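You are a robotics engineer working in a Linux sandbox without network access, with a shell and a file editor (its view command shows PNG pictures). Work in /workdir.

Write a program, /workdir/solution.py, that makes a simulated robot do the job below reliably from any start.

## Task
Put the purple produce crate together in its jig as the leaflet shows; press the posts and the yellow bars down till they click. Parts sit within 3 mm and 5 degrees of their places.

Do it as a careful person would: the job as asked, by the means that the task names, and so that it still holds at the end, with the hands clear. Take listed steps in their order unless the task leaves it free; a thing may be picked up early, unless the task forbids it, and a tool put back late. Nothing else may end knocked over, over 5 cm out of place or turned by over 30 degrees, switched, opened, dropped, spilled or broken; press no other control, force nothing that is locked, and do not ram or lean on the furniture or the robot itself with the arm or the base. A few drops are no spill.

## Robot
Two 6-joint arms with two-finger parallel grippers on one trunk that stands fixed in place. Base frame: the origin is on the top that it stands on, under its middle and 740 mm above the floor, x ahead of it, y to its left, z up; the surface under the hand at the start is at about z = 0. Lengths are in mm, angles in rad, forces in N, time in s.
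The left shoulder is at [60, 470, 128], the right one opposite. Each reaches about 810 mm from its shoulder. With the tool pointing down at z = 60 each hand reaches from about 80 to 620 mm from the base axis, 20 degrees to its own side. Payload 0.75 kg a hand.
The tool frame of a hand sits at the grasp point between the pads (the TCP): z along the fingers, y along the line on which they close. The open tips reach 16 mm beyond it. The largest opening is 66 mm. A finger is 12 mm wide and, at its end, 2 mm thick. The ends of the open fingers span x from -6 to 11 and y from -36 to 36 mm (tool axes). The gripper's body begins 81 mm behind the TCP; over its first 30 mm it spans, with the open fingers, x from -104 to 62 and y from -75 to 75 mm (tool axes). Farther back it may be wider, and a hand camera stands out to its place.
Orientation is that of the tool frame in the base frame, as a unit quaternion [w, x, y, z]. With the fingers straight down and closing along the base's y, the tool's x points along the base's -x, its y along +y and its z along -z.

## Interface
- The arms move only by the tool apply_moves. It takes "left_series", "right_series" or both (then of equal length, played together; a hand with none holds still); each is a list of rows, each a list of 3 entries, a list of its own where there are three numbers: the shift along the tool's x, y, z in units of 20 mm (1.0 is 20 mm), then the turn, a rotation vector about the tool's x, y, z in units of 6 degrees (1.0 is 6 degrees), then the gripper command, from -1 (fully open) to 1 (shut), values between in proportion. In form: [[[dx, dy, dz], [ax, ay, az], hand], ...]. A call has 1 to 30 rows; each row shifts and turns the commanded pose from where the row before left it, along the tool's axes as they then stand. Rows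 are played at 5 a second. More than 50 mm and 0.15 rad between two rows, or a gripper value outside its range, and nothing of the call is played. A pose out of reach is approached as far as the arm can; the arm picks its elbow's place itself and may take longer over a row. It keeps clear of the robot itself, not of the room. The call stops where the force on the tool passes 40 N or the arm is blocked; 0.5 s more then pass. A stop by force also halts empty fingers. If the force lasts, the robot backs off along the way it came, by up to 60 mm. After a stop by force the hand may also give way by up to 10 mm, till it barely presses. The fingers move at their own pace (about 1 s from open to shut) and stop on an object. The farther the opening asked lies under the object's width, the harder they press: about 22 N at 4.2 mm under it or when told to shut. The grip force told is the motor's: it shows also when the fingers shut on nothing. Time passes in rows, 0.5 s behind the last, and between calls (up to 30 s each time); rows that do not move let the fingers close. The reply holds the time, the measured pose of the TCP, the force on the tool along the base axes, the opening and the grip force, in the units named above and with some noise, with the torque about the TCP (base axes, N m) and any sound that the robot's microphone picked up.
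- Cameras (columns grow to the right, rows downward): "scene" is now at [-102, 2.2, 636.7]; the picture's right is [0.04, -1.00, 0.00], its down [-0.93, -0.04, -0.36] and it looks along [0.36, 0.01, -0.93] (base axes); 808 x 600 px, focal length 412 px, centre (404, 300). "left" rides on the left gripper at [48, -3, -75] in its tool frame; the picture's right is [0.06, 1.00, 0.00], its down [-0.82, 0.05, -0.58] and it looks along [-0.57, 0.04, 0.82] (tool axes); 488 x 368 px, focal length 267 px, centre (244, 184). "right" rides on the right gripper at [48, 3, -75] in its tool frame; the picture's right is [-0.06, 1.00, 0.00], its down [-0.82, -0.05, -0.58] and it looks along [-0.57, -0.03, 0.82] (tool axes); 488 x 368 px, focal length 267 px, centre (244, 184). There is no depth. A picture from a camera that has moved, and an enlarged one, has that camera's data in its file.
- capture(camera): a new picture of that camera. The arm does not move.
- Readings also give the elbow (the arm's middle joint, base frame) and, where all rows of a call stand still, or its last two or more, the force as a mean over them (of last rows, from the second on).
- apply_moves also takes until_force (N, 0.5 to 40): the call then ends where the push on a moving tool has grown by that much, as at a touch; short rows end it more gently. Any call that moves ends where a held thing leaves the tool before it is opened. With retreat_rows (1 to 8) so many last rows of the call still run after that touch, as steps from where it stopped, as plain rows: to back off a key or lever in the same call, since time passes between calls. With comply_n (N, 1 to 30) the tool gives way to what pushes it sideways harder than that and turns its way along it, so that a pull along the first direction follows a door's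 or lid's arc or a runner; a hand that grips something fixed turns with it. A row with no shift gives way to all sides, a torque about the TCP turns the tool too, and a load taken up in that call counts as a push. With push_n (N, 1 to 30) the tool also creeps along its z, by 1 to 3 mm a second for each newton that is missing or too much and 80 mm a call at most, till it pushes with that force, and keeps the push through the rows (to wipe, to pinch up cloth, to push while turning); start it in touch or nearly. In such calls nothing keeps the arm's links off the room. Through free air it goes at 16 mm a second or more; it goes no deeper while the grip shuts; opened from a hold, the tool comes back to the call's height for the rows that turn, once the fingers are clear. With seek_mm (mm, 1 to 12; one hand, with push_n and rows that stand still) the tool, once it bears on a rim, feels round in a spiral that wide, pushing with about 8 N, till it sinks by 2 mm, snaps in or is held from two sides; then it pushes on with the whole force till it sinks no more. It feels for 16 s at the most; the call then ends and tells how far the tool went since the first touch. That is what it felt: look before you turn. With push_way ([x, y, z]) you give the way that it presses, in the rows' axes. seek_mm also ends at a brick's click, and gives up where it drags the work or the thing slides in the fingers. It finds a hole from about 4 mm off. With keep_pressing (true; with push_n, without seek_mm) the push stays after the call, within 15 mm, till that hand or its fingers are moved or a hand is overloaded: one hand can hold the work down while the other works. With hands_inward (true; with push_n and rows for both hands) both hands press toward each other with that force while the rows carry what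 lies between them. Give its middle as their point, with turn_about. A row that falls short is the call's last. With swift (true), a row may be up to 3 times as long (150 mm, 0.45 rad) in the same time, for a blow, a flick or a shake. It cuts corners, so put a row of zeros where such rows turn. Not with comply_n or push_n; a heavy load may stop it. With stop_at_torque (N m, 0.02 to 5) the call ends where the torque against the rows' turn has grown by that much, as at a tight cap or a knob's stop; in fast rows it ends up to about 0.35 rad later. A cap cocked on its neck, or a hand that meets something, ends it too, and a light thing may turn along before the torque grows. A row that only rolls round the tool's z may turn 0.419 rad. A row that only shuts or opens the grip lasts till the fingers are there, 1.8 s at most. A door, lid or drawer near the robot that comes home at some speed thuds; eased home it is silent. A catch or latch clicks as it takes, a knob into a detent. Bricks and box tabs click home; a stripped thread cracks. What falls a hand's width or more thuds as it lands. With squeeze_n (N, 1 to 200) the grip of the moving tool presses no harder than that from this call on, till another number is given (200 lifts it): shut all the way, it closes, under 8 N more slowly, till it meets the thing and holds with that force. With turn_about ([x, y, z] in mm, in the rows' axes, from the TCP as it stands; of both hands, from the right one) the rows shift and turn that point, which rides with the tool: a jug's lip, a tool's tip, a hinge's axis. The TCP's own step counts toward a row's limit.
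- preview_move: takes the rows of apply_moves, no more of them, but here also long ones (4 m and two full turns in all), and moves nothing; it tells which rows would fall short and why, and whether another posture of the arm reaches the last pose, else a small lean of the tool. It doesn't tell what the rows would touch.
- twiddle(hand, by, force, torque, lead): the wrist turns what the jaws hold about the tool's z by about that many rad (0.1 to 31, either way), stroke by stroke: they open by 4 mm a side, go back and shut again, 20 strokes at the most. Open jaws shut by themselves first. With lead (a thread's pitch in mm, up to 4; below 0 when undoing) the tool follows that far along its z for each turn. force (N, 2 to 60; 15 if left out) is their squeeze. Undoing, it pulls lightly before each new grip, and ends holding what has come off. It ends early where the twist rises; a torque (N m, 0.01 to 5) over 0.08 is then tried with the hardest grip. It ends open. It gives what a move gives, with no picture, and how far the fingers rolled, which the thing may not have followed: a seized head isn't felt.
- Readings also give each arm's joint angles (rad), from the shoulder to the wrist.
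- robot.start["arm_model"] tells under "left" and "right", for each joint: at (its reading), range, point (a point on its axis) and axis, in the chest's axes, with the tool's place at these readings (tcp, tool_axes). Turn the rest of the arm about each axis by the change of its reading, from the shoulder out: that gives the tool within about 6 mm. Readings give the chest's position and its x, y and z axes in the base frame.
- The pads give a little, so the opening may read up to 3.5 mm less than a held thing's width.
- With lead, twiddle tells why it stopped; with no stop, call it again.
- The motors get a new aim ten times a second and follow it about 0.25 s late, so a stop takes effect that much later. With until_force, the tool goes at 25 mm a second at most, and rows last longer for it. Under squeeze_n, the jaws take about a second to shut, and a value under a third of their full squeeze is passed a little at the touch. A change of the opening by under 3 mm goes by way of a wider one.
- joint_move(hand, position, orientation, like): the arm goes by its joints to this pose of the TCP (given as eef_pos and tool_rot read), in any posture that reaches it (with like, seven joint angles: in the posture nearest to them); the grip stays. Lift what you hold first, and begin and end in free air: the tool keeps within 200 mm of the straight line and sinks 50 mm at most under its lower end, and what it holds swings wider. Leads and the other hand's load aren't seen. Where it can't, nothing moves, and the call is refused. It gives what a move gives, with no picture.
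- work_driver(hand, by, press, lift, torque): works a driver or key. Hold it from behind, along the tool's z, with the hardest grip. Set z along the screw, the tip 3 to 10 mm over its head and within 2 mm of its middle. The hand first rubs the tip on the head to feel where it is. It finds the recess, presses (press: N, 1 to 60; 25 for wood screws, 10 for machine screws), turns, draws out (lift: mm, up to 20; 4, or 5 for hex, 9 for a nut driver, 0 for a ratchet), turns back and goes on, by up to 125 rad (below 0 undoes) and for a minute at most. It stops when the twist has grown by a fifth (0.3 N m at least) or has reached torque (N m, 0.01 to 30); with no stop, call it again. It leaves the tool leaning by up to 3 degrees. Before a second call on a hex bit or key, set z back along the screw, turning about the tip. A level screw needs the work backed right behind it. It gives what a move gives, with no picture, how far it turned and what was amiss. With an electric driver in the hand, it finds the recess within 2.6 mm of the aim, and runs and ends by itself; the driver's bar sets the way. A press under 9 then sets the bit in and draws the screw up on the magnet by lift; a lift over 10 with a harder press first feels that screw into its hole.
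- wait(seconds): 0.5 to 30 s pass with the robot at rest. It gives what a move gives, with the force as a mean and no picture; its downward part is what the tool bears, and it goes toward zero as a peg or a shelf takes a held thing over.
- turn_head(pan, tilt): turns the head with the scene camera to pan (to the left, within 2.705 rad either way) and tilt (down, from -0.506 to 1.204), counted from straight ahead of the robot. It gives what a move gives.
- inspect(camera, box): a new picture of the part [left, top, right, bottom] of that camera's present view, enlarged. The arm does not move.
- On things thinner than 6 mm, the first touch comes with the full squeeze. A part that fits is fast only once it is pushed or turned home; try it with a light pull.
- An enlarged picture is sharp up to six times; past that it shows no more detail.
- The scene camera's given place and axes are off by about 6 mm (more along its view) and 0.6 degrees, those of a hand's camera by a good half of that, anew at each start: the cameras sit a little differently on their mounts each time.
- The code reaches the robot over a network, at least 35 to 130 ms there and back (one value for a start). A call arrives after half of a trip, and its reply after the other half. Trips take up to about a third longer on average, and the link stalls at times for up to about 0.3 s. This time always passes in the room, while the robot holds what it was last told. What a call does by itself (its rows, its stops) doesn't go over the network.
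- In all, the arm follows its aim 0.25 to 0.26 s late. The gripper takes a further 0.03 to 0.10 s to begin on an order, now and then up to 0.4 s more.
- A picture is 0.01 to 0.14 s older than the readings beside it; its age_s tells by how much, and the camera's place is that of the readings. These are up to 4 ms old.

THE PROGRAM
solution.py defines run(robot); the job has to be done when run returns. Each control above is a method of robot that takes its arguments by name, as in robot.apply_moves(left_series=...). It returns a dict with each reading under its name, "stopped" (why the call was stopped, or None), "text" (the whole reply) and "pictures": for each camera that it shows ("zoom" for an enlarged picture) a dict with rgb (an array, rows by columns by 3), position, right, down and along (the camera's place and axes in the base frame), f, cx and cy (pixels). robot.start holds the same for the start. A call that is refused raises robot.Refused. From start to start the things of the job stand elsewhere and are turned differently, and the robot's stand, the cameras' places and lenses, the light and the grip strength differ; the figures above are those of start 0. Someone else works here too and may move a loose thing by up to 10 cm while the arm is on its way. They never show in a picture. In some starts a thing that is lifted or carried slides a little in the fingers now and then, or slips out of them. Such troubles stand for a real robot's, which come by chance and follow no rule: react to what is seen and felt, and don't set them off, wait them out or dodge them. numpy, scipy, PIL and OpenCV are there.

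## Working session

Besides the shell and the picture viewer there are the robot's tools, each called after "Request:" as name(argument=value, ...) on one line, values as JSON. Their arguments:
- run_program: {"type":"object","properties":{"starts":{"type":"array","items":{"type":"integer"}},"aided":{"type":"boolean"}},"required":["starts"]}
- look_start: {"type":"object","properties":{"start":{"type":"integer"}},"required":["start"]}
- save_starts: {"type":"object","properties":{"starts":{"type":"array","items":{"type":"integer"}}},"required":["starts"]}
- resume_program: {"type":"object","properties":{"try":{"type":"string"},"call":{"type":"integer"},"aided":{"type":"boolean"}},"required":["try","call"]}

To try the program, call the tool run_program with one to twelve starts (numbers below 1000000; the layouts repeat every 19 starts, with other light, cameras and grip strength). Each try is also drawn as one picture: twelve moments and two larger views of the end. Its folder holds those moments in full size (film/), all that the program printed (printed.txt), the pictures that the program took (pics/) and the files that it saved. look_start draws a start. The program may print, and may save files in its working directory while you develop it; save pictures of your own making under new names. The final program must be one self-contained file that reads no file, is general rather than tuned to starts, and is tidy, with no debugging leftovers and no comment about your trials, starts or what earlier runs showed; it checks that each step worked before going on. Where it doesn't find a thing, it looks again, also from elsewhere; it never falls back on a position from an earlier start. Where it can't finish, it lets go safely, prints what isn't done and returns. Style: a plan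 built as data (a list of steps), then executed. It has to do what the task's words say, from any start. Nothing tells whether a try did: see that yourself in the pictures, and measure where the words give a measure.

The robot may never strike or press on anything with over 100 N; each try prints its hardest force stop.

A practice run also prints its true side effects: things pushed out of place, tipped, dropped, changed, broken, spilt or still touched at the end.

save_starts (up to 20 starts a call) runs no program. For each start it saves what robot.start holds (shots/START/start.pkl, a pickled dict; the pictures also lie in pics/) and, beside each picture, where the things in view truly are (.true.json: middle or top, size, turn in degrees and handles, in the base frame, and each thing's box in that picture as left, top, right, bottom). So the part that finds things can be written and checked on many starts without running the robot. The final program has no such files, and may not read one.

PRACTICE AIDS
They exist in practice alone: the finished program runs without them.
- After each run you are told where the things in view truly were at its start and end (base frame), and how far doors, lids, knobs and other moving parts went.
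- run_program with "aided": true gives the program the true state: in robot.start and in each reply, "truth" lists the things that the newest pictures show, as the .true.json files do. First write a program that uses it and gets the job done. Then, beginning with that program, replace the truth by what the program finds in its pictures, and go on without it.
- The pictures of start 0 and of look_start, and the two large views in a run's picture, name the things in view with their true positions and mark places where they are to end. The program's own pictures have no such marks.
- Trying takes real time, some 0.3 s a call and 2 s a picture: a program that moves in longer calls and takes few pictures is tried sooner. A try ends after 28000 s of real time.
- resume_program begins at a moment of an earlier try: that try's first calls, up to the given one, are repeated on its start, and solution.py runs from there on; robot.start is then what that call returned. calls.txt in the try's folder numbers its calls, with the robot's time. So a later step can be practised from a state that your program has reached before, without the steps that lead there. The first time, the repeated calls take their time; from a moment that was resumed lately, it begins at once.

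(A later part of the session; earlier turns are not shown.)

```bash
cd /workdir; cat src/d_arm.py
```

```text
# ---------------------------------------------------------------- the arms

DOWN = pose(axes=np.diag([-1.0, 1.0, -1.0]))
JOINTS = [0, 1, 3, 4, 5, 6]
EMPTY = 0.5  # fingers that have shut to less than this hold nothing


class Chain:
    """The joints of one arm, as the robot describes them."""

    def __init__(self, model, chest):
        self.at = np.array(model["at"])[JOINTS]
        self.limits = np.array(model["range"])[JOINTS]
        self.points = carry(chest, np.array(model["point"])[JOINTS])
        axes = np.array(model["axis"])[JOINTS] @ chest[:3, :3].T
        self.axes = axes / np.linalg.norm(axes, axis=1, keepdims=True)
        self.tool = chest @ pose(model["tcp"], Rotation.from_matrix(np.array(model["tool_axes"]).T).as_matrix())

    def forward(self, angles):
        """The tool's pose, and each joint's point and axis."""
        moved, points, axes = np.eye(4), [], []
        for point, axis, change in zip(self.points, self.axes, angles - self.at):
            points.append(moved[:3, :3] @ point + moved[:3, 3])
            axes.append(moved[:3, :3] @ axis)
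            spin = rot(axis * change)
            moved = moved @ pose(point - spin @ point, spin)
        return moved @ self.tool, np.array(points), np.array(axes)

    def jacobian(self, angles):
        """The tool's pose, and its shift and turn (own axes) for each joint."""
        tool, points, axes = self.forward(angles)
        return tool, np.vstack([(np.cross(axes, tool[:3, 3] - points) @ tool[:3, :3]).T, (axes @ tool[:3, :3]).T])

    def weights(self, angles):
        """The arm's weight about each joint, roughly, in N m."""
        tool, points, axes = self.forward(angles)
        masses = (((points[1] + points[2]) / 2, 0.8, 1), ((points[2] + points[4]) / 2, 0.9, 2), (carry(tool, (-10, 0, -120)), 1.0, 5))
        return np.array([sum(kg * np.cross(Z, at - points[j]) @ axes[j] for at, kg, last in masses if last >= j) / 100 for j in range(6)])

    def solve(self, goal, angles):
        """Joint angles for a pose of the tool, near the given ones, or None."""
        angles = np.array(angles, float)
        for _ in range(40):
            tool, jacobian = self.jacobian(angles)
            miss = offset(tool, goal)
            if np.linalg.norm(miss * [1, 1, 1, 200, 200, 200]) < 0.01:
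                return angles
            step = np.linalg.lstsq(jacobian, miss, rcond=None)[0]
            angles += step * min(1.0, 0.4 / np.abs(step).max())
        return None


class Trouble(Exception):
    """A step that did not work out."""


class Arm:
    """One arm.  Poses are true poses of the tool, as far as the pictures have
    shown them; `command` alone is in the robot's own terms."""

    SLACK = np.array([0.012, 0.026, 0.028, 0.006, 0.016, 0.016])  # spans the joints' friction, rad

    def __init__(self, robot, side, both):
        self.robot, self.side, self.sign, self.both = robot, side, 1 if side == "left" else -1, both
        start = robot.start
        self.chain = Chain(start["arm_model"][side], pose(start["chest position"], np.array(start["chest axes"]).T))
        self.heard = ""
        self.note(start)
        self.command, self.adrift, self.grip = self.read, True, -1.0
        self.mount = inv(self.read @ shift(x=2.7)) @ View(start["pictures"][side]).told
        self.load, self.hold = None, np.eye(4)  # the part in the fingers and its pose there
        self.setbacks = 0  # how often something has gone wrong with this hold
        # Errors of the joints' zeros, of the tool's place on the wrist and of the shoulder's place.
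        self.errors = np.eye(18)[6] * 2.7
        self.doubt = np.diag(np.r_[np.array([1.5, 1.5, 1.5, 3, 3, 3]) * DEG, 2, 2, 3, [0.4 * DEG] * 3,
                                   5, 5, 1, 0.1 * DEG, 0.1 * DEG, 0.6 * DEG] ** 2)
        self.local = np.eye(4)
        self.trim = np.zeros((2, 6))  # what this arm's joints add to the usual lag, falling and rising

    # -- what the readings and the pictures say

    def note(self, reply):
        w, x, y, z = reply[self.side + "_tool_rot"]
        self.read = pose(reply[self.side + "_eef_pos"], Rotation.from_quat([x, y, z, w]).as_matrix())
        joints = np.array(reply[self.side + "_joint angles"])[JOINTS]
        solved = self.chain.solve(self.read, joints)
        self.angles = joints if solved is None or np.abs(solved - joints).max() > 0.05 else solved
        self.opening = reply[self.side + "_opening"]
        self.force = np.array(reply[self.side + "_wrist_force"])
        self.reply = reply

    def model(self, angles, errors):
        return nudge(nudge(np.eye(4), errors[12:]) @ self.chain.forward(angles + errors[:6])[0], errors[6:12])

    def pose_at(self, angles):
        return self.model(angles, self.errors) @ self.local

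    @property
    def other(self):
        return next(arm for arm in self.both.values() if arm is not self)

    @property
    def tool(self):
        return self.pose_at(self.angles)

    def forearm(self):
        points = self.chain.forward(self.angles)[1]
        along = (points[4] - points[2]) / np.linalg.norm(points[4] - points[2])
        across = np.cross(Z, along) / np.linalg.norm(np.cross(Z, along))
        return pose(points[2], np.column_stack([across, np.cross(along, across), along]))

    def lowest(self, tool):
        """How low the hand or its load reaches with the tool at this pose."""
        points = [hand_skin(40)] + ([carry(self.hold, shape_of(self.load).corners())] if self.load else [])
        return carry(tool, np.vstack(points))[:, 2].min()

    def clear(self, tool, height):
        """The pose raised, if need be, till nothing reaches below this height."""
        return shift(z=max(height - self.lowest(tool), 0)) @ tool

    def slopes(self):
        here = self.model(self.angles, self.errors)
        return np.column_stack([offset(here, self.model(self.angles, self.errors + 1e-5 * e)) / 1e-5 for e in np.eye(18)])

    def uncertainty(self):
        slopes = self.slopes()
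        return slopes @ self.doubt @ slopes.T + np.linalg.inv(spread(1.5, 0.5))

    def learn(self, tool, covariance):
        """Takes in where a picture shows the tool to be now."""
        slopes = self.slopes()
        gain = self.doubt @ slopes.T @ np.linalg.inv(self.uncertainty() + covariance)
        self.errors = self.errors + gain @ offset(self.model(self.angles, self.errors), tool)
        self.doubt = self.doubt - gain @ slopes @ self.doubt
        self.local = inv(self.model(self.angles, self.errors)) @ tool

    def angles_for(self, goal, near=None):
        """Motor angles that put the tool at the goal, or None."""
        bare = inv(nudge(np.eye(4), self.errors[12:])) @ goal @ inv(self.local) @ inv(nudge(np.eye(4), self.errors[6:12]))
        angles = self.chain.solve(bare, self.guess(bare) if near is None else near + self.errors[:6])
        if angles is None:
            return None
        angles = angles - self.errors[:6]
        if near is None:
            angles[5] = wrap(angles[5])
        low, high = self.chain.limits.T
        return angles if np.all((angles > low + 0.08) & (angles < high - 0.08)) else None

    def guess(self, goal):
        """A rough posture with the elbow up and the forearm not turned over."""
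        wrist = carry(goal, (0, 0, -200)) - self.chain.points[1]
        angles = np.array([np.arctan2(wrist[1], wrist[0]) * np.sign(self.chain.axes[0, 2]), 0.0, 1.7, 0.0, 1.45, 0.0])
        angles[5] = offset(self.chain.forward(angles)[0], goal)[5] * np.sign(self.chain.axes[5] @ self.chain.tool[:3, 2])
        return angles

    def strain(self, goal):
        """How awkward a pose is for the arm: near 0 if it is easy, infinite if out of reach."""
        angles = self.angles_for(goal)
        if angles is None or angles[4] < 0.2:
            return np.inf
        points = self.chain.forward(angles)[1]
        reach = np.linalg.norm(points[4] - points[1])
        pole = pole_distance(np.linspace(points[2], points[4], 6)).min()
        excess = [(150 - pole) / 8, (reach - 530) / 35, (230 - reach) / 30, (0.7 - angles[4]) / 0.25,
                  (angles[4] - 1.9) / 0.15, (abs(angles[5]) - 2.4) / 0.3, abs(angles[5]) / 8, abs(angles[3]) / 1.2]
        return float(np.sum(np.maximum(excess, 0) ** 2))

    # -- moving

    def lag(self, angles, way):
        """How far each joint's command must lie beyond its aim, for sag and friction, coming this way (-1 to 1)."""
        weight = self.chain.weights(angles)
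        sag = -weight * (0, 2.3, 2.4, 13, 12, 0)
        friction = (5.5, 3.7, 2.5, 2, 2.5, 5.5) + 1.05 * np.abs(weight)
        return (sag + way * friction) / 1000 + (self.trim[0] * (1 - way) + self.trim[1] * (1 + way)) / 2

    def adapt(self, target, way, share):
        """Takes a share of what the joints missed their target by into their lag."""
        self.trim[(way > 0).astype(int), np.arange(6)] += share * np.abs(way) * np.clip(target - self.angles, -0.012, 0.012)
        self.trim = np.clip(self.trim, -0.015, 0.015)

    def take_reply(self, reply):
        """Any stop makes the robot take both hands' measured poses as the commanded ones."""
        self.heard += str(reply.get("heard") or "") + " "
        if reply.get("heard") or reply.get("stopped"): note('   said', said(reply))  # DEV
        for arm in self.both.values():
            arm.note(reply)
            if reply["stopped"]:
                arm.command, arm.adrift = arm.read, True
        return reply["stopped"]

    @property
    def latched(self):
        """Whether the part in the fingers was heard to snap in, and not to pop out again."""
        return self.load is not None and self.heard.rfind("snap") > self.heard.rfind("pop")

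    def play(self, commands, **options):
        """Sends commanded poses, a row each.  Returns why it stopped, or None."""
        for first in range(0, len(commands), 30):
            rows = []
            for command in commands[first:first + 30]:
                step = offset(self.command, command)
                rows.append([(step[:3] / 20).tolist(), (step[3:] / (6 * DEG)).tolist(), float(self.grip)])
                self.command = command
            stopped = self.take_reply(self.robot.apply_moves(**{self.side + "_series": rows}, **options))
            if self.load and self.opening < EMPTY:
                raise Trouble(f"{self.load} slipped out of the {self.side} hand")
            if stopped:
                return stopped
        return None

    def anchor(self):
        """Rows are relative; this tells the robot outright what the commanded pose is."""
        lag = self.commanded() - self.angles
        if self.adrift or np.any(lag < self.lag(self.angles, -1) - 0.012) or np.any(lag > self.lag(self.angles, 1) + 0.012):
            note('   anchor', self.side, self.adrift, 1000 * lag)
            command = self.read
            try:
                self.take_reply(self.robot.joint_move(hand=self.side, position=self.reply[self.side + "_eef_pos"],
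                                                      orientation=self.reply[self.side + "_tool_rot"],
                                                      like=self.reply[self.side + "_joint angles"]))
            except self.robot.Refused:
                note('REFUSED anchor')
                return
            self.command, self.adrift = command, False

    def commanded(self):
        angles = self.chain.solve(self.command, self.angles)
        return self.angles if angles is None else angles

    def line(self, start, end, pace):
        """Commands between two postures; the tool goes straight and turns as the joints do."""
        a, b = self.chain.forward(start)[0], self.chain.forward(end)[0]
        count = int(max(np.linalg.norm(b[:3, 3] - a[:3, 3]) / pace, np.abs(end - start).max() / 0.1)) + 1
        while True:
            commands = [a]
            for share in np.arange(1, count + 1) / count:
                turned = self.chain.forward(start + share * (end - start))[0]
                commands.append(pose(a[:3, 3] + share * (b[:3, 3] - a[:3, 3]), turned[:3, :3]))
            if max(np.linalg.norm(offset(p, q)[3:]) for p, q in zip(commands, commands[1:])) < 0.14:
                return commands[1:]
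            count += 1 + count // 4

    def go(self, *goals, pace=30.0, high=False):
        """Through free air to these poses, one after the other; if `high`, rather above them than below."""
        commands, angles = [], self.commanded()
        for goal in goals:
            end = self.angles_for(goal)
            if end is None:
                raise Trouble(f"the {self.side} arm cannot reach {np.round(goal[:3, 3])}")
            end += self.lag(end, np.array([0, -1, -1, 0, 0, 0]) if high else np.clip((end - angles) / 0.03, -1, 1))
            commands += self.line(angles, end, pace)
            before = angles  # DEV
            angles = end
        stopped = self.play(commands)
        if not stopped: laglog(self, 2 * np.sign(angles - before) * (np.abs(angles - before) > 0.06), angles); note('   go', (self.tool - goals[-1])[:3, 3])  # DEV
        if stopped:
            raise Trouble(stopped)
        if np.linalg.norm(offset(goals[-1], self.tool)[:3]) > 30:
            self.adrift = True
            self.anchor()
            raise Trouble(f"the {self.side} arm falls short of {np.round(goals[-1][:3, 3])}")

    def travel(self, goal):
        """Across to a pose, turning about the upright so that a load stays level."""
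        self.anchor()
        start, end = self.tool, self.angles_for(goal)
        way = []
        if end is not None:
            swing = (end - self.angles)[[0, 5]] @ np.sign(self.chain.axes[[0, 5], 2])
            yaw = swing + wrap(yaw_of(goal @ inv(start)) - swing)
            rest = rotvec(inv(turn(z=yaw) @ start) @ goal)
            for share in (0.25, 0.5, 0.75):
                axes = (turn(z=yaw * share) @ start @ turn(*rest * share))[:3, :3]
                way.append(self.clear(pose(start[:3, 3] + share * (goal[:3, 3] - start[:3, 3]), axes), CLEAR + 14))
        self.go(*[p for p in way if self.strain(p) < 10], goal, high=True)

    def glide(self, goal, pace=4.0, free=True, strict=True, **options):
        """Straight to a pose nearby, first taking up the friction of the joints that reverse."""
        start, end = self.angles, self.angles_for(goal, self.angles)
        if end is None:
            raise Trouble(f"the {self.side} arm cannot reach {np.round(goal[:3, 3])}")
        way = np.sign(end - start) * (np.abs(end - start) > 0.004)
        first, last = (at + np.where(way, self.lag(at, way), self.commanded() - start) for at in (start, end))
        stopped = self.play([self.chain.forward(first)[0]] + self.line(first, last, pace), **options)
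        miss = offset(goal, self.tool); note('   glide', miss[:3], miss[3:] / DEG, way.astype(int), 1000 * (last - self.angles), self.force)  # DEV
        if free and not stopped: laglog(self, way, last)  # DEV
        if stopped and strict:
            raise Trouble(stopped)
        if free and not stopped:
            self.adapt(end, way, 0.25)

    def settle(self, goal, within=0.5, rounds=5, point=(0, 0, 0)):
        """Brings the tool closely to a pose nearby.  Every joint comes in from
        the side from which it would go on downward, so that friction acts alike each time."""
        target = self.angles_for(goal, self.angles)
        lower = self.angles_for(shift(z=-10) @ goal, self.angles)
        if target is None or lower is None:
            raise Trouble(f"the {self.side} arm cannot reach {np.round(goal[:3, 3])}")
        way = np.where(lower >= target - 0.002, 1, -1)
        lead = way * self.SLACK
        for count in range(rounds):
            if self.latched:
                raise Trouble(f"the {self.side} hand's load is fast")
            aim = target + self.lag(target, way)
            back = self.line(self.commanded(), aim - 1.2 * lead, 15.0)
            stopped = self.play(back + [self.chain.forward(aim - share * lead)[0] for share in (1.2, 0.6, 0.25, 0.08, 0, 0)])
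            miss = offset(goal @ shift(*point), self.tool @ shift(*point))
            laglog(self, way, aim); note('   settle', miss[:3], miss[3:] / DEG, way, 1000 * (aim - self.angles), self.force)  # DEV
            if stopped or np.linalg.norm(miss[:3]) > 9:
                raise Trouble(f"something is in the {self.side} hand's way")
            self.adapt(target, way, (0.55, 0.45, 0.4)[min(count, 2)])
            if np.linalg.norm(miss[:3] * (1, 1, 0.4)) < within and np.linalg.norm(miss[3:]) < within * DEG:
                break

    def relax(self):
        """Takes a push off: the command goes back to where the arm is."""
        self.play(self.line(self.commanded(), self.angles + self.lag(self.angles, 0), 4.0))

    def rise(self, height):
        """Straight up, till the readings show the hand and its load above this height."""
        for _ in range(4):
            lack = height - self.lowest(self.tool)
            if lack < 3:
                return
            self.play([shift(z=z) @ self.command for z in np.linspace(0, lack + 3, int(lack / 15) + 3)[1:]])
        raise Trouble(f"the {self.side} hand does not come up")

    def open_to(self, opening):
        """Sets the opening that the fingers take during the next move."""
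        self.grip = max(1 - opening / 33, -1.0)

    def fingers(self, opening):
        self.open_to(opening)
        self.play([self.command])

    def park(self):
        """Out of the way, with the hand's camera watching the crate from the side."""
        goal = shift(265, 400 * self.sign, 270) @ turn(z=-self.sign * np.pi / 2) @ DOWN @ turn(y=-30 * DEG)
        if np.linalg.norm(offset(goal, self.tool) * (1, 1, 1, 200, 200, 200)) > 25:
            self.travel(goal)
```

```bash
cd /workdir; cat src/e_eyes.py
```

```text
# ---------------------------------------------------------------- looking

FLOOR_PLAY = spread((0.7, 0.7, 0.01), (0.01, 0.01, 0.3))
SURE = 0.6  # a match at which the search for a stray part ends

# The outcome of a fit: all poses, the covariance of each hand that looked, and how well each thing matches.
Finding = namedtuple("Finding", "poses doubts match")


class Bench:
    """The robot, its cameras and what is known of the things on the table."""

    def __init__(self, robot):
        self.robot = robot
        self.arms = {}
        self.arms.update({side: Arm(robot, side, self.arms) for side in ("left", "right")})
        self.lens = {name: View(picture) for name, picture in robot.start["pictures"].items()}
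        self.scene_error = np.eye(4)
        self.poses = {"scene": self.lens["scene"].told}
        self.stocked = set(KIT)  # still in their holders or, the bars, as they were laid out
        self.haunts = {name: [] for name in KIT}  # the places that each part was taken from or carried to
        self.failed = []  # poses of the tool at which taking a part was begun and not finished
        self.placed = {}  # each part of the crate with its pose on the floor
        self.before = None  # the latest picture of the table with all parts accounted for

    def view(self, camera, points=None, margin=8):
        """A new picture, enlarged about these points if any are given."""
        if points is None:
            return View(self.robot.capture(camera=camera)["pictures"][camera])
        lens = self.lens[camera]
        eye = self.poses["scene"] if camera == "scene" else self.arms[camera].tool @ self.arms[camera].mount
        at = lens.pixels(carry(inv(eye), points))
        low, high = at.min(0) - margin, at.max(0) + margin
        size = lens.size * np.clip(((high - low) / lens.size).max(), 1 / 6, 1)
        low = np.clip((low + high - size) / 2, 0, lens.size - size)
        box = [int(round(v)) for v in np.r_[low, low + size]]
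        return View(self.robot.inspect(camera=camera, box=box)["pictures"]["zoom"])

    def close_up(self, name, camera="scene", margin=8):
        return self.view(camera, carry(self.poses[name], shape_of(name).corners()), margin)

    def state(self):
        """All poses, with those of the hands, their cameras and what they hold brought up to date."""
        for side, arm in self.arms.items():
            self.poses[side] = arm.tool
            self.poses[side + " camera"] = arm.tool @ arm.mount
            self.poses[side + " forearm"] = arm.forearm()
            if arm.load:
                self.poses[arm.load] = arm.tool @ arm.hold
        self.poses.update({name: self.poses["floor"] @ place for name, place in self.placed.items()})
        return dict(self.poses)

    def sight(self, view, camera, name, weight=1.0):
        cover = [(shape_of(other), other) for other in [*KIT, "floor", "block", "stand"] if other != name and other in self.poses]
        for side, arm in self.arms.items():
            cover += [((fingers_shape if side == camera else hand_shape)(arm.opening), side), (FOREARM, side + " forearm")]
        return Sight(view, camera if camera == "scene" else camera + " camera", shape_of(name), name, cover, weight)

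    # -- the floor and the hands

    def find_floor(self):
        """Finds the crate's floor, and from it where the scene camera truly is."""
        whole = self.view("scene")
        poses = dict(self.state(), floor=shift(200, 0, FLOOR_TOP))
        sights = [self.sight(whole, "scene", "floor")]
        trials = around(poses["floor"], (0, 100, 4), (1, 120, 4), (5, 16 * DEG, 2 * DEG))
        fits = [fit(dict(poses, floor=t), ["floor"], sights, [(None, "floor", t, spread(8, 1))], (6, 4, 3))[0]
                for t in hunt(sights, poses, "floor", trials)]
        poses = max(fits, key=sights[0].match)
        halves = [carry(poses["floor"], [(x, y, 0) for x in (-110, 110) for y in ys]) for ys in ((-155, 0), (0, 155))]
        sights = [self.sight(self.view("scene", half), "scene", "floor") for half in halves]
        poses = fit(poses, ["floor"], sights, reaches=(8, 4))[0]
        ties = [(None, "floor", level(poses["floor"], FLOOR_TOP), spread((50, 50, 0.01), (0.001, 0.001, 20))),
                (None, "scene", whole.told, spread(6, 0.6))]
        poses = fit(poses, ["floor", "scene"], sights, ties, (8, 4, 3, 3))[0]
        if min(s.match(poses) for s in sights) < 0.55:
            return False
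        self.poses.update(floor=poses["floor"], scene=poses["scene"])
        self.scene_error = inv(whole.told) @ poses["scene"]
        return True

    def find_fingers(self, arm):
        """Finds where the hand's camera sits, from the fingertips in its picture."""
        view = self.view(arm.side, carry(arm.tool, [(0, -45, 20), (0, 45, 20), (15, 0, -10)]))
        sights = [Sight(view, "eye", fingers_shape(arm.opening), "tool", solid=False)]
        poses, ties = dict(tool=np.eye(4), eye=arm.mount), [(None, "eye", arm.mount, spread(4, 0.35))]
        trials = around(arm.mount, (0, 9, 1), (1, 9, 1), (2, 12, 1.5))
        poses = max((fit(dict(poses, eye=t), ["eye"], sights, ties, (12, 8, 4, 3))[0]
                     for t in hunt(sights, poses, "eye", trials, 5)), key=sights[0].match)
        note('find_fingers', arm.side, sights[0].match(poses), six(inv(arm.mount) @ poses["eye"])); show(sights, poses, 'fingers')
        if sights[0].match(poses) < 0.55:
            return False
        arm.mount = poses["eye"]
        return True

    def find_hand(self, arm, view):
        """Finds the hand from its picture of the crate, knowing little beforehand."""
        eye, poses, doubt = arm.side + " camera", self.state(), arm.uncertainty()
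        crate = joined([self.sight(view, arm.side, name) for name in ["floor", *self.placed]], poses, "floor")
        if len(crate.edges) < 40:
            return False
        sights = [Sight(view, eye, crate, "floor", solid=False)]
        wide = np.clip(3 * np.sqrt(np.diag(doubt))[3:], 1.5 * DEG, 10 * DEG)
        step = wide.max() / 12
        wrist = around(arm.tool @ shift(z=-200), (3, wide[0], step), (4, wide[1], step), (5, wide[2], 2 * step))
        ties = [(arm.side, eye, arm.mount, RIGID), (None, arm.side, arm.tool, np.linalg.inv(doubt))]
        fits = [fit({**poses, eye: t, arm.side: t @ inv(arm.mount)}, [arm.side, eye], sights, ties, (10, 6, 4, 3))
                for t in [poses[eye]] + hunt(sights, poses, eye, wrist @ shift(z=200) @ arm.mount, 5, 3)]
        poses, covariance = max(fits, key=lambda f: sights[0].match(f[0]))
        note('find_hand', arm.side, [sights[0].match(f[0]) for f in fits], six(inv(arm.tool) @ poses[arm.side]))
        if sights[0].match(poses) < 0.5:
            return False
        arm.learn(poses[arm.side], covariance[:6, :6])
        return True

    def crate(self):
        """What there is of the crate, with how far each part may be from where it was."""
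        return {"floor": FLOOR_PLAY, **{name: spread(0.3, 0.2) for name in self.placed}}

    def observe(self, worker, things, views, reaches=(12, 6, 4, 3), fair=True):
        """Fits the hands that took these pictures, what they hold and the things named.

        `things` tells for each how well it is known; `views` has a picture by camera.  The
        working hand is also searched for farther off, for the play in its joints."""
        poses, free, ties, names = self.state(), [], [], list(things)
        for arm in (self.arms[side] for side in views if side in self.arms):
            free += [arm.side, arm.side + " camera"]
            ties += [(None, arm.side, arm.tool, np.linalg.inv(arm.uncertainty())), (arm.side, arm.side + " camera", arm.mount, RIGID)]
            if arm.load:
                names.append(arm.load)
                ties.append((arm.side, arm.load, arm.hold, spread((2, 0.4, 2), (1.5, 3, 1.5))))
        ties += [("floor", name, self.placed[name], known) if name in self.placed else (None, name, poses[name], known)
                 for name, known in things.items()]
        sights = [self.sight(view, camera, name) for camera, view in views.items() for name in names]
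        riders = [name for name in (worker.side, worker.side + " camera", worker.load) if name]
        telling = [sight for sight in sights if (sight.camera in riders) != (sight.body in riders)]
        fits = [fit(poses, free + names, sights, ties, reaches)]
        trials = around(worker.tool, (0, 12, 1.5), (1, 12, 1.5), (2, 6, 3))
        for tool in hunt(telling, poses, worker.side, trials, 5, 2, riders):
            if np.linalg.norm(offset(fits[0][0][worker.side], tool)[:3]) > 3:
                moved = {name: tool @ inv(worker.tool) @ poses[name] for name in riders}
                fits.append(fit({**poses, **moved}, free + names, sights, ties, (7, 5, 4, 3)))
        scores = [agreement(telling, found) for found, _ in fits]
        note('   observe', scores, [six(inv(worker.tool) @ f[0][worker.side])[:3].round(1).tolist() for f in fits], 'JUMP' * int(np.argmax([scores[0] + 0.03, *scores[1:]]) > 0))
        poses, covariance = fits[np.argmax([scores[0] + 0.03, *scores[1:]])]
        doubts = {name: covariance[6 * i:6 * i + 6, 6 * i:6 * i + 6] for i, name in enumerate(free) if name in self.arms}
        global LAST; LAST = sights  # DEV
        return Finding(poses, doubts, matches(sights, poses, fair))

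    def accept(self, finding):
        show(LAST, finding.poses, 'ok')  # DEV
        for side, doubt in finding.doubts.items():
            arm = self.arms[side]
            arm.learn(finding.poses[side], doubt)
            if arm.load:
                arm.hold = inv(finding.poses[side]) @ finding.poses[arm.load]
        self.poses.update(finding.poses)

    def search_hold(self, arm, views, poses, swings, turns):
        """Searches for where a part may have slid or swung to in the fingers, or if it is
        the other way up by one of these turns.  Returns the best hold and its match."""
        name, tool = arm.load, poses[arm.side]
        sights = [self.sight(view, camera, name) for camera, view in views.items()]
        fall = tool[:3, :3].T @ -Z + 0.1 * Z
        pinch = tool @ shift(z=5) @ turn(y=np.arctan2(fall[0], fall[2]))
        slides = around(shift(z=18), (0, 6, 2), (2, 30, 1.5), (4, 15 * DEG, 1.5 * DEG))
        fits = []
        for swing, flip in product(swings, turns):
            swung = turn(y=swing * DEG) @ inv(pinch) @ poses[name] @ flip
            for start in hunt(sights, {**poses, name: pinch @ swung}, name, pinch @ slides @ swung, 5, 3):
                fits.append(fit({**poses, name: start}, [name], sights, [(None, name, start, spread(2, 2))], (8, 5, 3))[0])
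        match, found = max(((matches(sights, found)[name], found) for found in fits), key=lambda item: item[0])
        return inv(tool) @ found[name], match

    # -- the loose parts

    def refine(self, names, view, ties):
        """Fits parts to a picture of the scene camera.  Returns the poses and the matches."""
        sights = [self.sight(view, "scene", name) for name in names]
        poses = fit(self.state(), names, sights, [(None, name, self.poses[name], ties) for name in names], (10, 6, 4, 3))[0]
        return poses, matches(sights, poses)

    def find_holder(self, holder, names, whole):
        """Finds the block of posts or the stand of walls.  Returns how well each of its parts matches."""
        corners = np.vstack([carry(KIT[name][2], shape_of(name).corners()) for name in names])
        if holder in self.poses:
            view = self.view("scene", carry(self.poses[holder], corners), 14)
            poses, match = self.refine(names, view, spread((1, 1, 0.2), (1, 0.5, 1)))
            note('stock', match)
            if min(match.values()) > 0.6 and all(np.linalg.norm(offset(self.poses[n], poses[n])[:3]) < 3 for n in names):
                self.poses.update({name: poses[name] for name in names})
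                return match
        colour, height, reach = ("wood", 15, 36) if holder == "block" else ("purple", 60, 48)
        camera, known = self.poses["scene"], dict(self.poses)
        patches = blobs(whole, camera, colour, height, 700, 29)
        patches.sort(key=lambda p: abs(p[:, 1].mean() - known.get(holder, shift(y=-280 if holder == "block" else 280))[1, 3]))
        inner = {"post": lattice((-9, 9), (-9, 9), (35, 70, 105)), "long wall": lattice(np.linspace(-104, 104, 7), [0], (40, 70, 92)),
                 "short wall": lattice(np.linspace(-64, 64, 5), [0], (40, 70, 92))}
        points = np.vstack([carry(KIT[name][2], inner[kind_of(name)]) for name in names])
        middle = shift(*-np.mean([KIT[name][2][:2, 3] for name in names], 0)) if holder == "stand" else np.eye(4)
        for patch in patches[:3]:
            centre = shift(*(patch[:, :2].min(0) + patch[:, :2].max(0)) / 2)
            trials = around(centre, (0, reach, 3), (1, reach, 3), (5, np.pi, 3 * DEG)) @ middle
            shares = coloured(whole, camera, trials, points, colour_of(names[0]))
            if holder == "block":
                shares += 0.5 * coloured(whole, camera, trials, lattice((-46, 0, 46), (-46, 0, 46), [12]), "wood")
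            else:
                beyond = [carry(KIT[name][2], (end * (shape_of(name).boxes[0, 1, 0] + 6), 0, 90)) for name in names for end in (1, -1)]
                shares -= 0.3 * coloured(whole, camera, trials, beyond, "purple")
                shares += 0.1 * coloured(whole, camera, trials, lattice((-50, 0, 50), (-78, -44, 0, 44, 78), [30]), "wood")
            best = trials[np.argsort(-shares)[:1500]]
            view = self.view("scene", carry(best[0], corners), 14)
            starts = distinct(best, lambda t: np.vstack([(t @ KIT[name][2])[:3, 3] for name in names]), 4)
            results = [self.fit_holder(holder, names, start, lean, view)
                       for start in starts for lean in ((0,) if holder == "block" else (3.3 * DEG, -3.3 * DEG))]
            poses, match = max(results, key=lambda result: sum(result[1].values()))
            note('find_holder', holder, [np.mean(list(r[1].values())) for r in results], match, six(poses[holder]))
            self.poses = dict(known)
            if np.mean(list(match.values())) > 0.5 and not any(self.overlaps(name, poses[name], self.placed) for name in names):
                self.poses.update({name: poses[name] for name in [holder, *names]})
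                return match
        return dict.fromkeys(names, 0.0)

    def fit_holder(self, holder, names, start, lean, view):
        places = {name: KIT[name][2] @ shift(z=11) @ turn(x=lean) @ shift(z=-11) for name in names}
        self.poses.update({name: start @ place for name, place in places.items()}, **{holder: start})
        poses = self.state()
        sights = [self.sight(view, "scene", name) for name in names]
        whole = Sight(view, "scene", joined(sights, poses, holder), holder, solid=False)
        start = hunt([whole], poses, holder, around(start, (0, 7 if holder == "block" else 14, 1), (1, 7, 1), (5, 6 * DEG, DEG)), 4, 1)[0]
        poses.update({name: start @ place for name, place in places.items()}, **{holder: start})
        ties = [(None, holder, start, spread((10, 10, 0.2), (0.05, 0.05, 10)))]
        poses = fit(poses, [holder, *names], sights, ties + [(holder, n, places[n], spread(0.2, 0.2)) for n in names], (8, 5))[0]
        slack = spread((1, 1, 0.2), (1, 1, 2)) if holder == "block" else spread((6, 1, 0.2), (1.5, 0.2, 0.5))
        poses = fit(poses, [holder, *names], sights, ties + [(holder, n, places[n], slack) for n in names], (6, 4, 3))[0]
        for name, sight in zip(names, sights):
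            if holder == "stand" and sight.match(poses) < 0.7:  # a wall may have slid or tipped over in its slot
                trials = around(poses[holder] @ KIT[name][2] @ shift(z=11), (0, 24, 1.5), (1, 7.5, 1.5), (3, 9 * DEG, 1.5 * DEG))
                fits = [fit({**poses, name: t}, [name], [sight], [(None, name, t, slack)], (6, 4, 3))[0]
                        for t in hunt([sight], poses, name, trials @ shift(z=-11), 4, 2)]
                poses = max([poses, *fits], key=sight.match)
        return poses, matches(sights, poses)

    def find_bars(self, names, whole):
        """Finds the bars that lie on the table, and returns how well each matches."""
        match = dict.fromkeys(names, 0.0)
        for name in names:
            self.poses.pop(name, None)
        for patch in blobs(whole, self.poses["scene"], "yellow", BAR_THICKNESS, 2500):
            (x, y), (a, b), angle = cv2.minAreaRect(np.float32(patch[:, :2]))
            name = next((name for name in names if name not in self.poses), None)
            if name and 140 < max(a, b) < 205 and min(a, b) < 50:
                self.poses[name] = shift(x, y) @ turn(z=(angle + 90 * (b > a)) * DEG)
                view = self.close_up(name)
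                self.poses[name] = hunt([self.sight(view, "scene", name)], self.state(), name,
                                        around(self.poses[name], (0, 20, 1), (1, 6, 1), (5, 3 * DEG, 0.5 * DEG)), 5, 1)[0]
                poses, found = self.refine([name], view, spread((5, 5, 0.05), (0.05, 0.05, 5)))
                note('find_bar', found[name], six(poses[name]))
                del self.poses[name]
                if found[name] > 0.5:
                    self.poses[name], match[name] = poses[name], found[name]
        return match

    def take_stock(self, holder):
        """Finds the parts that should be in a holder (None for the bars); one that is not there counts as lost."""
        names, whole = [name for name in KIT if name in self.stocked and KIT[name][1] == holder], self.view("scene")
        if names:
            match = self.find_holder(holder, names, whole) if holder else self.find_bars(names, whole)
            self.stocked -= {name for name in names if match[name] < 0.4}
            if not self.stocked.issuperset(names): note('NOT IN STOCK', match)  # DEV
        if self.stocked.issuperset(names) and all(name in self.poses for name in KIT):
            self.before = whole

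    def overlaps(self, name, place, others):
        """Whether a good share of a part at this pose would be inside the ground or inside these other parts."""
        low, high = shape_of(name).corners()[[0, -1]]
        core = carry(place, lattice(np.linspace(low[0], high[0], 9)[1:-1], (-1.5, 1.5), np.linspace(low[2], high[2], 9)[1:-1]))
        solids = [(GROUND, self.poses["floor"])] + [(shape_of(other), self.poses[other]) for other in others if other != name]
        return np.any([shape.holds(carry(inv(at), core)) for shape, at in solids], 0).mean() > 0.2

    def clue(self, camera, colour):
        view, poses = self.view(camera), self.state()
        things = [(shape_of(name), poses[name], colour_of(name)) for name in [*KIT, "floor", "block", "stand"] if name in poses]
        things += [((fingers_shape if side == camera else hand_shape)(arm.opening), arm.tool, "black") for side, arm in self.arms.items()]
        if camera == "scene":
            return Clue(view, poses["scene"], colour, things, self.before)
        self.find_hand(self.arms[camera], view)
        return Clue(view, self.state()[camera + " camera"], colour, things)

    def at_rest(self, name, rough, eye, faces=(0, 1, 2)):
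        """A part put flat on the crate's floor or on the table, with one of these
        axes upright, so that from this eye its middle is seen where it was."""
        shape = shape_of(name)
        up = max((sign * rough[:3, axis] for axis in faces for sign in (1, -1)), key=lambda axis: axis[2])
        flat = turn(*np.cross(up, Z) / np.sinc(np.arccos(min(up[2], 1)) / np.pi)) @ pose(axes=rough[:3, :3]) @ shift(*-shape.middle())
        height, ray = -carry(flat, shape.corners())[:, 2].min(), carry(rough, shape.middle()) - eye
        on_floor, on_table = (eye + ray * (ground + height - eye[2]) / ray[2] for ground in (FLOOR_TOP, 0))
        return pose(on_floor if self.over_floor(on_floor) else on_table) @ flat

    def over_floor(self, point):
        return np.all(np.abs(carry(inv(self.poses["floor"]), point)[:2]) < (95, 135))

    def fit_stray(self, name, starts):
        """Tries these poses of a part against close pictures of all three cameras.  Returns the best match and its pose."""
        self.poses[name] = starts[0]
        views = {camera: self.close_up(name, camera, 20) for camera in self.lens}
        sights = [self.sight(view, camera, name) for camera, view in views.items()]
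        poses, middle, results = self.state(), shape_of(name).middle(), []
        del self.poses[name]

        def search(start, *spans, yaw=0):
            centre = pose(carry(start, middle))
            start = centre @ turn(z=yaw * DEG) @ inv(centre) @ start
            start = hunt(sights, {**poses, name: start}, name, around(centre, *spans) @ inv(centre) @ start, 7, 1)[0]
            found = fit({**poses, name: start}, [name], sights, [(None, name, start, spread(8, 8))], (16, 12, 8, 5, 3))[0]
            possible = not self.overlaps(name, found[name], self.poses.keys() & KIT.keys())
            results.append((possible * matches(sights, found, least=40)[name], found[name]))
            return start

        for start in starts:
            flat = self.at_rest(name, start, poses["scene"][:3, 3])
            for yaw in (0, 30, -30) if kind_of(name) == "post" and abs(flat[2, 2]) > 0.5 else (0,):
                search(flat, (0, 18, 1.5), (1, 18, 1.5), (5, 15 * DEG, 2.5 * DEG), yaw=yaw)
            for first, reach, step in ((0, 9, 1.5), (3, 14 * DEG, 2 * DEG), (0, 6, 1.5)):
                start = search(start, *[(first + axis, reach, step) for axis in range(3)])
        best = max(results, key=lambda result: result[0])
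        note('fit_stray', name, sorted([r[0] for r in results])[::-4], best[0], six(best[1] @ shift(*middle))); show(sights, {**poses, name: best[1]}, 'stray')
        return best

    def find_stray(self, name, clues):
        """Finds a part however it lies: where the clues point, or else at a place it came from or was bound for."""
        shape, best = shape_of(name), (0.0, None)
        starts = [outline @ pose(-shape.middle()) @ flip for outline in fit_outline(clues, shape) for flip in flips(name)]
        starts += self.haunts[name][-2:]
        while starts and best[0] < SURE:
            near = [np.linalg.norm(carry(start, shape.middle()) - carry(starts[0], shape.middle())) < 60 for start in starts]
            best = max(best, self.fit_stray(name, [start for start, close in zip(starts, near) if close]), key=lambda result: result[0])
            starts = [start for start, close in zip(starts, near) if not close]
        return best

    def find_loose(self, name):
        """Finds a part that has been put down, dropped or moved; if need be the hands go and look from above."""
        if name in self.poses:
            known = spread((3, 3, 0.1), (0.1, 0.1, 5)) if lean_of(self.poses[name]) < 2 * DEG else spread(1, 1)
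            poses, match = self.refine([name], self.close_up(name), known)
            note('rested', name, match, six(inv(self.poses[name]) @ poses[name]))
            if match[name] > 0.55:
                self.poses[name] = poses[name]
                return True
            self.haunts[name].append(self.poses.pop(name))
        for arm in self.arms.values():
            arm.fingers(66)
        clues = [self.clue(camera, colour_of(name)) for camera in self.lens]
        best = self.find_stray(name, clues)
        for x, y, yaw in ((200, 60, 90), (60, 260, 45), (260, 330, 90)):
            for arm in self.arms.values():
                if best[0] < SURE:
                    arm.travel(shift(x, y * arm.sign, 250) @ turn(z=-arm.sign * yaw * DEG) @ DOWN @ turn(y=15 * DEG))
                    best = max(best, self.find_stray(name, [*clues, self.clue(arm.side, colour_of(name))]), key=lambda result: result[0])
                    arm.park()
        if best[0] > 0.45:
            self.poses[name] = best[1]
        return name in self.poses

    def locate(self, kind):
        """The parts of this kind that can be taken next, freshly found.  One that has strayed comes first."""
        names = [name for name in KIT if kind_of(name) == kind and name not in self.placed]
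        if self.stocked.issuperset(names):
            self.take_stock(KIT[names[0]][1])
        for name in sorted(set(names) - self.stocked, key=lambda name: (name in self.poses, name)):
            if self.find_loose(name):
                return [name]
        names = [name for name in names if name in self.stocked and name in self.poses]
        if not names:
            raise Trouble(f"no {kind} is to be seen")
        return names
```

```bash
cd /workdir; cat src/f_grasps.py
```

```text
# ---------------------------------------------------------------- grasps

# A way to hold a part: the tool's pose in the part's frame, the width between the pads, the
# opening on the way there, a cost, and by how much the fingertips are to bear on the part.
Grasp = namedtuple("Grasp", "hand width opening cost press", defaults=[0.0, 0.0])

WIDTH = {"post": 24, "long wall": 10, "short wall": 10, "bar": 28}
FOOT_RADIUS = 112.0  # an arm's foot reaches out this far above the table
PASSING, RESTING = 6.0, 6.0  # the cost of handing a part over, and of putting it down for a new grasp


@cache
def grasps(kind):
    """The grasps from above, by which a part can be fitted.  A tilt leans the
    hand away from its camera's side, so that the camera looks more steeply down."""
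    if kind == "post":
        ways = [(0, height, tilt, (height - 60) / 7) for height in (60, 74, 86) for tilt in (0, 15, -15)]
    else:
        far = 45 if kind == "short wall" else 60
        ways = [(along, 2.5 + abs(tilt) / 15 if kind == "bar" else WALL_HEIGHT - 25 * np.cos(tilt * DEG), tilt, (along / 25) ** 2)
                for along in range(-far, far + 1, 15) for tilt in (0, 8, -8, 16, -16, 26, -26, 36, 45)]
    found = [Grasp(shift(along, 0, height) @ turn(y=tilt * DEG) @ DOWN @ shift(z=-16), WIDTH[kind], WIDTH[kind] + 19, cost + (tilt / 30) ** 2)
             for along, height, tilt, cost in ways]
    if "wall" in kind:  # shallow and narrow, for walls that lean toward each other in their stand
        found += [Grasp(shift(z=11) @ grasp.hand, grasp.width, grasp.width + 9, grasp.cost + 8) for grasp in found if grasp.cost < 1]
    return found


@cache
def pinches(kind):
    """Grasps from all sides, for a part that has fallen or is badly held."""
    shape, found = SHAPES[kind], []
    half, skin = shape.boxes[0, 1, 0], shape.skin(3)

    def add(point, across, along, width, cost, press=0.0):
        hand = pose(point, np.column_stack([np.cross(across, along), across, along])) @ shift(z=-16)
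        lever = np.linalg.norm(np.cross(point - shape.middle(), across))
        if hand_shape(width + 1.5).distance(carry(inv(hand), skin)) > -0.3:
            found.append(Grasp(hand, width, width + 14 + 3 * (kind == "post"), cost + (lever / (25 if press else 45)) ** 2, press))

    if kind == "post":
        spots = [((0, 0, z), Y, 24) for z in range(18, 100, 14)]
    elif kind == "bar":
        spots = [((x, 0, 6), Y, 28) for x in range(-75, 76, 25)]
        spots += [((x, 0, width / 2), s * Z, width) for x, width in ((0, 20), (30, 20), (-30, 20), (58, 12), (-58, 12)) for s in (1, -1)]
    else:
        places = np.linspace(22 - half, half - 22, int(half / 30) * 2 + 1)
        spots = [((x, 0, z), Y, width) for x in places for z, width in ((85, 10), (10, 4))]
        spots += [((s * (half - 10), 0, z), Y, 4) for s in (1, -1) for z in (35, 58)]
        for x in places:  # a wall that lies flat offers only the sides of its rail
            for s in (1, -1):
                add(np.array((x, 2, 85)), s * Z, -Y, 18, 3, 2.5)
    for point, across, width in spots:
        for angle in range(0, 360, 15):
            along = rot(across * angle * DEG) @ X
            for depth, cost in ((8, 0), (3, 1), (-3, 5))[:2 + (kind == "post")]:
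                add(point + depth * along, across, along, width, cost + 2 * (width < 10))
    return found


def likenesses(kind):
    """The turns that leave a part looking the same."""
    return [turn(z=k * np.pi / 2) for k in range(0, 4, 1 if kind == "post" else 2)]


def tilt_of(grasp):
    """How far the hand leans from above the part; a half turn if the pads are not on its sides."""
    return lean_of(grasp.hand @ DOWN) if abs(grasp.hand[2, 1]) < 0.2 else np.pi


def firm(kind, grasp):
    """Whether a part that is held so can be steered and pressed into its place."""
    x, y, z = carry(grasp.hand, (0, 0, 16))
    low, high, far, tilt = {"post": (35, 97, 14, 22), "bar": (-1, 9, 66, 50), "long wall": (45, 88, 85, 50), "short wall": (45, 88, 52, 50)}[kind]
    return grasp.width > WIDTH[kind] - 4 and low < z < high and np.hypot(x, y) < far and tilt_of(grasp) < tilt * DEG


def partners(kind, held, options):
    """Those grasps that a second hand can take while one holds the part, the cheapest first,
    each with the turn of the part for which it is meant."""
    holder = hand_shape(held.opening)
    for grasp in sorted(options, key=lambda option: option.cost):
        for like in likenesses(kind):
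            beside = inv(held.hand) @ like @ grasp.hand
            if 35 * DEG < lean_of(beside) < 150 * DEG:
                gap = min(holder.distance(carry(beside @ shift(z=-back), hand_skin(grasp.opening))) for back in (0, 40))
                if gap > 12:
                    yield grasp._replace(cost=grasp.cost + (max(28 - gap, 0) / 10) ** 2), like


def way_up(part, grasp):
    """The way (part's frame) by which a hand comes to this grasp: along the part's sides, and as nearly from above as may be."""
    across = grasp.hand[:3, 1]
    up = -grasp.hand[:3, 2] if grasp.press else part[2, :3] - across * (part[2, :3] @ across)
    return up / np.linalg.norm(up)


def standoff(kind, grasp, way):
    """How far the hand must draw back this way (part's frame) for its fingertips to be clear of the part."""
    return np.clip(((SHAPES[kind].corners() - carry(grasp.hand, (0, 0, 16))) @ way).max(), 30, 65) + 22


class Planner(Bench):
    """Weighs grasps against each other, for reach and for room."""

    def gaps(self, points, name):
        """The gaps between these points and all things near them but the one named."""
        x, y, z = points.T
        gaps = [pole_distance(points) - np.where(z < 25, 45, 28),
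                (345 + 0.72 * z - x) * 0.81 + 1000 * (z > 275)]  # the leaflet
        for arm in self.arms.values():
            foot = arm.chain.points[0]
            gaps.append(np.maximum(np.hypot(x - foot[0], y - foot[1]) - np.where(z < 105, FOOT_RADIUS, 50), z - 168))
        gaps += [shape_of(other).distances(carry(inv(self.poses[other]), points))
                 for other in [*KIT, "block", "stand"] if other in self.poses and other != name]
        return np.concatenate(gaps)

    def gap(self, points, name):
        return min(self.gaps(points, name).min(), 30)

    def crowding(self, name, tool, opening):
        """How bad it is for an open hand to be at this pose.  Only the fingertips may come close to the ground."""
        skin = hand_skin(opening)
        points = carry(tool, skin)
        gaps = self.gaps(points, name)
        ground = GROUND.distance(carry(inv(self.poses["floor"]), points - np.clip((10 - skin[:, 2:]) / 8, 0, 12) * Z))
        return (max(12 - gaps.min(), 0) / 5) ** 2 + 3 * max(4 - gaps.min(), 0) + np.maximum(1 - gaps, 0).sum() + 4 * max(-ground, 0)

    def cost(self, arm, name, part, grasp):
        """How bad it is to hold a part so at this pose, and at carrying height over it."""
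        tool = part @ grasp.hand
        if lean_of(tool @ DOWN) > 68 * DEG:
            return np.inf
        strain = max(arm.strain(tool), arm.strain(lifted(name, part) @ grasp.hand))
        return strain if strain == np.inf else strain + self.crowding(name, tool, grasp.opening)

    def best_turn(self, arm, name, part, grasp, watched=False):
        """The cheapest of a part's like poses, with its cost.  Where the scene camera
        is to watch, the hand's bulky side had better point away from it."""
        options = [part @ like for like in likenesses(kind_of(name))]
        costs = [self.cost(arm, name, p, grasp) + watched * 0.5 * (1 + (p @ grasp.hand)[0, 0]) for p in options]
        return options[int(np.argmin(costs))], min(costs)

    def taking(self, arm, name, grasp):
        """The cost of taking a part by this grasp, and the turn of the part for which the grasp is meant.
        A post that lies askew may be gripped as if it lay square: it rolls over as the fingers shut."""
        part, kind, skews, options = self.poses[name], kind_of(name), [0.0], []
        if kind == "post" and lean_of(part) > 45 * DEG:
            skew = wrap(np.arctan2(part[2, 1], part[2, 0]), np.pi / 2)
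            skews += [skew] * int(abs(skew) > 8 * DEG)
        for like, skew in product(likenesses(kind), skews):
            turned = part @ like @ turn(z=skew)
            tool, cost = turned @ grasp.hand, self.cost(arm, name, turned, grasp) + abs(skew) / (8 * DEG)
            if cost < np.inf and lean_of(part) > 12 * DEG:
                cost += self.crowding(name, turned @ pose(35 * way_up(turned, grasp)) @ grasp.hand, grasp.opening) / 2
            cost += 20 * sum(np.linalg.norm(offset(tool, old) * (1, 1, 1, 60, 60, 60)) < 20 for old in self.failed)
            options.append((cost, like @ turn(z=skew)))
        return min(options, key=lambda option: option[0])

    def relay(self, kind):
        """Where both hands reach a part: a post on the floor, a bar across the long walls."""
        y = np.clip(-self.poses["floor"][1, 3], -50, 50)
        return shift(-SOCKET_X, y) if kind == "post" else shift(0, y, WALL_HEIGHT)

    def fitting(self, arm, name, grasp, place):
        """The cost of fitting a part that is held so.  Each arm keeps to its own side and the middle."""
        if arm.sign * place[1, 3] < -50 or not firm(kind_of(name), grasp):
            return np.inf
        return self.best_turn(arm, name, self.poses["floor"] @ place, grasp)[1]

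    def resting(self, arm, name, grasp):
        """The cost of putting down a part that is held so, for a new grasp."""
        if "wall" in name or tilt_of(grasp) > 50 * DEG:
            return np.inf
        return RESTING + self.best_turn(arm, name, self.poses["floor"] @ self.relay(kind_of(name)), grasp)[1]

    def meeting(self, giver, name, held, hand, least):
        """The cost and the part's pose at which two hands best meet on it, both leaning inward."""
        up, across = -held[:3, 2] - hand[:3, 2], giver.sign * (hand[:3, 2] - held[:3, 2])
        up, across = up / np.linalg.norm(up), across / np.linalg.norm(across)
        between = inv(pose((held + hand)[:3, 3] / 2, np.column_stack([np.cross(across, up), across, up])))
        points = np.vstack([shape_of(name).corners(), carry(held, hand_skin(30)), carry(hand, hand_skin(30))])
        turns = lattice((0, 20, -20), (0, 30, -30), (0, 30, -30, 60, -60))
        best = None
        for cost, (x, y, z) in sorted(zip(np.sum((turns / (25, 35, 55)) ** 2, 1), map(tuple, turns * DEG))):
            if cost >= least:
                break
            part = shift(215) @ turn(z=z) @ turn(x=x) @ turn(y=y) @ between
            part = shift(z=CARRY[kind_of(name)] - carry(part, points)[:, 2].min()) @ part
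            for arm, tool in ((giver, held), (giver.other, hand), (giver.other, hand @ shift(z=-80))):
                cost += arm.strain(part @ tool) / (1 if arm is giver else 2) if cost < least else 0
            if cost < least and self.gap(carry(part, points), name) > 15:
                least, best = cost, part
        return (np.inf if best is None else least), best

    def passing(self, giver, name, held, place, least=60.0):
        """The best way to hand a part over: the cost, the other hand's grasp, the turn of the part
        for which that is meant, and the part's pose meanwhile."""
        kind, taker, best = kind_of(name), giver.other, (np.inf, None, None, None)
        for options, extra in ((grasps, PASSING), (pinches, 4 * PASSING)):
            for grasp, like in partners(kind, held, [g for g in options(kind) if g.cost + extra < least] if extra < least else []):
                if grasp.cost + extra >= least + 3:
                    break
                onward = min(self.fitting(taker, name, grasp, place), self.resting(taker, name, grasp))
                if onward > 2 * PASSING and grasp.cost + extra + 2 * PASSING < least:
                    following = next(partners(kind, grasp, grasps(kind)), None)
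                    onward = min(onward, 2 * PASSING + following[0].cost) if following else onward
                cost = grasp.cost + extra + onward
                if cost < least:
                    effort, part = self.meeting(giver, name, held.hand, like @ grasp.hand, least - cost)
                    if part is not None:
                        least, best = cost + effort, (cost + effort, grasp, like, part)
        return best

    def best_way(self, names, place):
        """The part, the arm and the grasp with which to begin on a place, or None."""
        self.state()
        least, best, takings = 150.0, None, []
        for name in names:
            kind = kind_of(name)
            options = [(grasp.cost, grasp) for grasp in grasps(kind)] if lean_of(self.poses[name]) < 12 * DEG else []
            if name not in self.stocked:
                options += [(grasp.cost + 4 * bool(options), grasp) for grasp in pinches(kind)]
            takings += [(cost, name, arm, grasp) for cost, grasp in options for arm in self.arms.values()]
        indirect = []
        for cost, name, arm, grasp in sorted(takings, key=lambda taking: taking[0]):
            if cost < least:
                cost += self.taking(arm, name, grasp)[0]
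            if cost < least:
                indirect.append((cost - grasp.cost / 2, name, arm, grasp))
                cost += min(self.fitting(arm, name, grasp, place), self.resting(arm, name, grasp))
            if cost < least:
                least, best = cost, (name, arm, grasp)
        for cost, name, arm, grasp in sorted(indirect, key=lambda taking: taking[0])[:60]:
            if cost + PASSING + 1 < least:
                cost += self.passing(arm, name, grasp, place, min(least - cost, 4 * PASSING))[0]
                if cost < least:
                    least, best = cost, (name, arm, grasp)
        if best: note('best_way', best[0], best[1].side, least, self.taking(best[1], best[0], best[2])[0], six(best[2].hand @ shift(z=16) @ DOWN), best[2].width)  # DEV
        return best

    def roomiest(self, name):
        """Where a hemmed-in part had better lie, flat on the same ground, for a hand to get at it.
        Returns some shifts of its middle, each with its cost and the part's pose."""
        shape, kind = shape_of(name), kind_of(name)
        middle, size = carry(self.poses[name], shape.middle()), np.ptp(shape.corners(), axis=0)
        core = shape.middle() + (shape.skin(4) - shape.middle()) * np.maximum(1 - 12 / size, 0.8)
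        flat = self.at_rest(name, self.poses[name], middle + 1000 * Z, {"post": (0, 1), "bar": (1, 2)}.get(kind, [1]))
        holds = [(grasp, flat @ like @ grasp.hand) for grasp in pinches(kind) for like in likenesses(kind)]
        holds = sorted([hold for hold in holds if lean_of(hold[1] @ DOWN) < 5 * DEG], key=lambda hold: hold[0].cost)[:12]
        options = []
        for way in (way for way in lattice(range(-72, 73, 9), range(-72, 73, 9), [0]) if np.linalg.norm(way) > 15):
            points = carry(pose(way) @ flat, core)
            cost = np.linalg.norm(way) / 12 + 0.4 * np.sum(self.gaps(points, name) < 0.5)
            if cost < 30 and self.over_floor(middle + way) == self.over_floor(middle) and GROUND.distance(carry(inv(self.poses["floor"]), points)) > -0.5:
                cost += min(grasp.cost + self.crowding(name, pose(way) @ tool, grasp.opening) for grasp, tool in holds)
                options.append((cost, way, pose(way) @ flat))
        return sorted(options, key=lambda option: option[0])[:12]

    def best_drag(self, name, least):
        """How to drag a hemmed-in part, if that costs less than `least`: the arm, the pose
        at which its shut fingertips touch the part, the shift and the part's pose after it."""
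        part, shape, best = self.poses[name], shape_of(name), None
        eye = carry(part, shape.middle()) + 1000 * Z
        asides = lattice(range(-36, 37, 9), range(-36, 37, 9), [0])
        rays = asides - 1000 * Z
        hits = [entry(carry(inv(part), eye), (rays + edge) @ part[:3, :3], shape.boxes) for edge in (0 * X, 6 * X, -6 * X, 6 * Y, -6 * Y)]
        spots = [(np.linalg.norm(aside) / 12, eye + ray * hit) for aside, ray, hit, last in zip(asides, rays, np.min(hits, 0), np.max(hits, 0)) if last < 2]
        options = [(cost + lever, way, after, spot) for cost, way, after in self.roomiest(name) for lever, spot in spots]
        for cost, way, after, spot in sorted(options, key=lambda option: option[0])[:150]:
            for yaw, arm in product(range(0, 360, 45), self.arms.values()) if cost < least else ():
                tool = pose(spot) @ turn(z=yaw_of(self.poses["floor"]) + yaw * DEG) @ DOWN @ shift(z=-16)
                sunk = (carry(after, shape.corners())[:, 2].max() - spot[2]) * Z
                total = cost + arm.strain(tool)
                for share in (0, 1, 0.5):
                    total += self.crowding(name, pose(share * (way + np.minimum(sunk, 0))) @ tool, 0) / 2 if total < least else 0
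                if total < least:
                    least, best = total, (arm, tool, way, after)
        if best: note('best_drag', best[0].side, least, six(best[1] @ shift(z=16) @ DOWN), best[2])  # DEV
        return best
```

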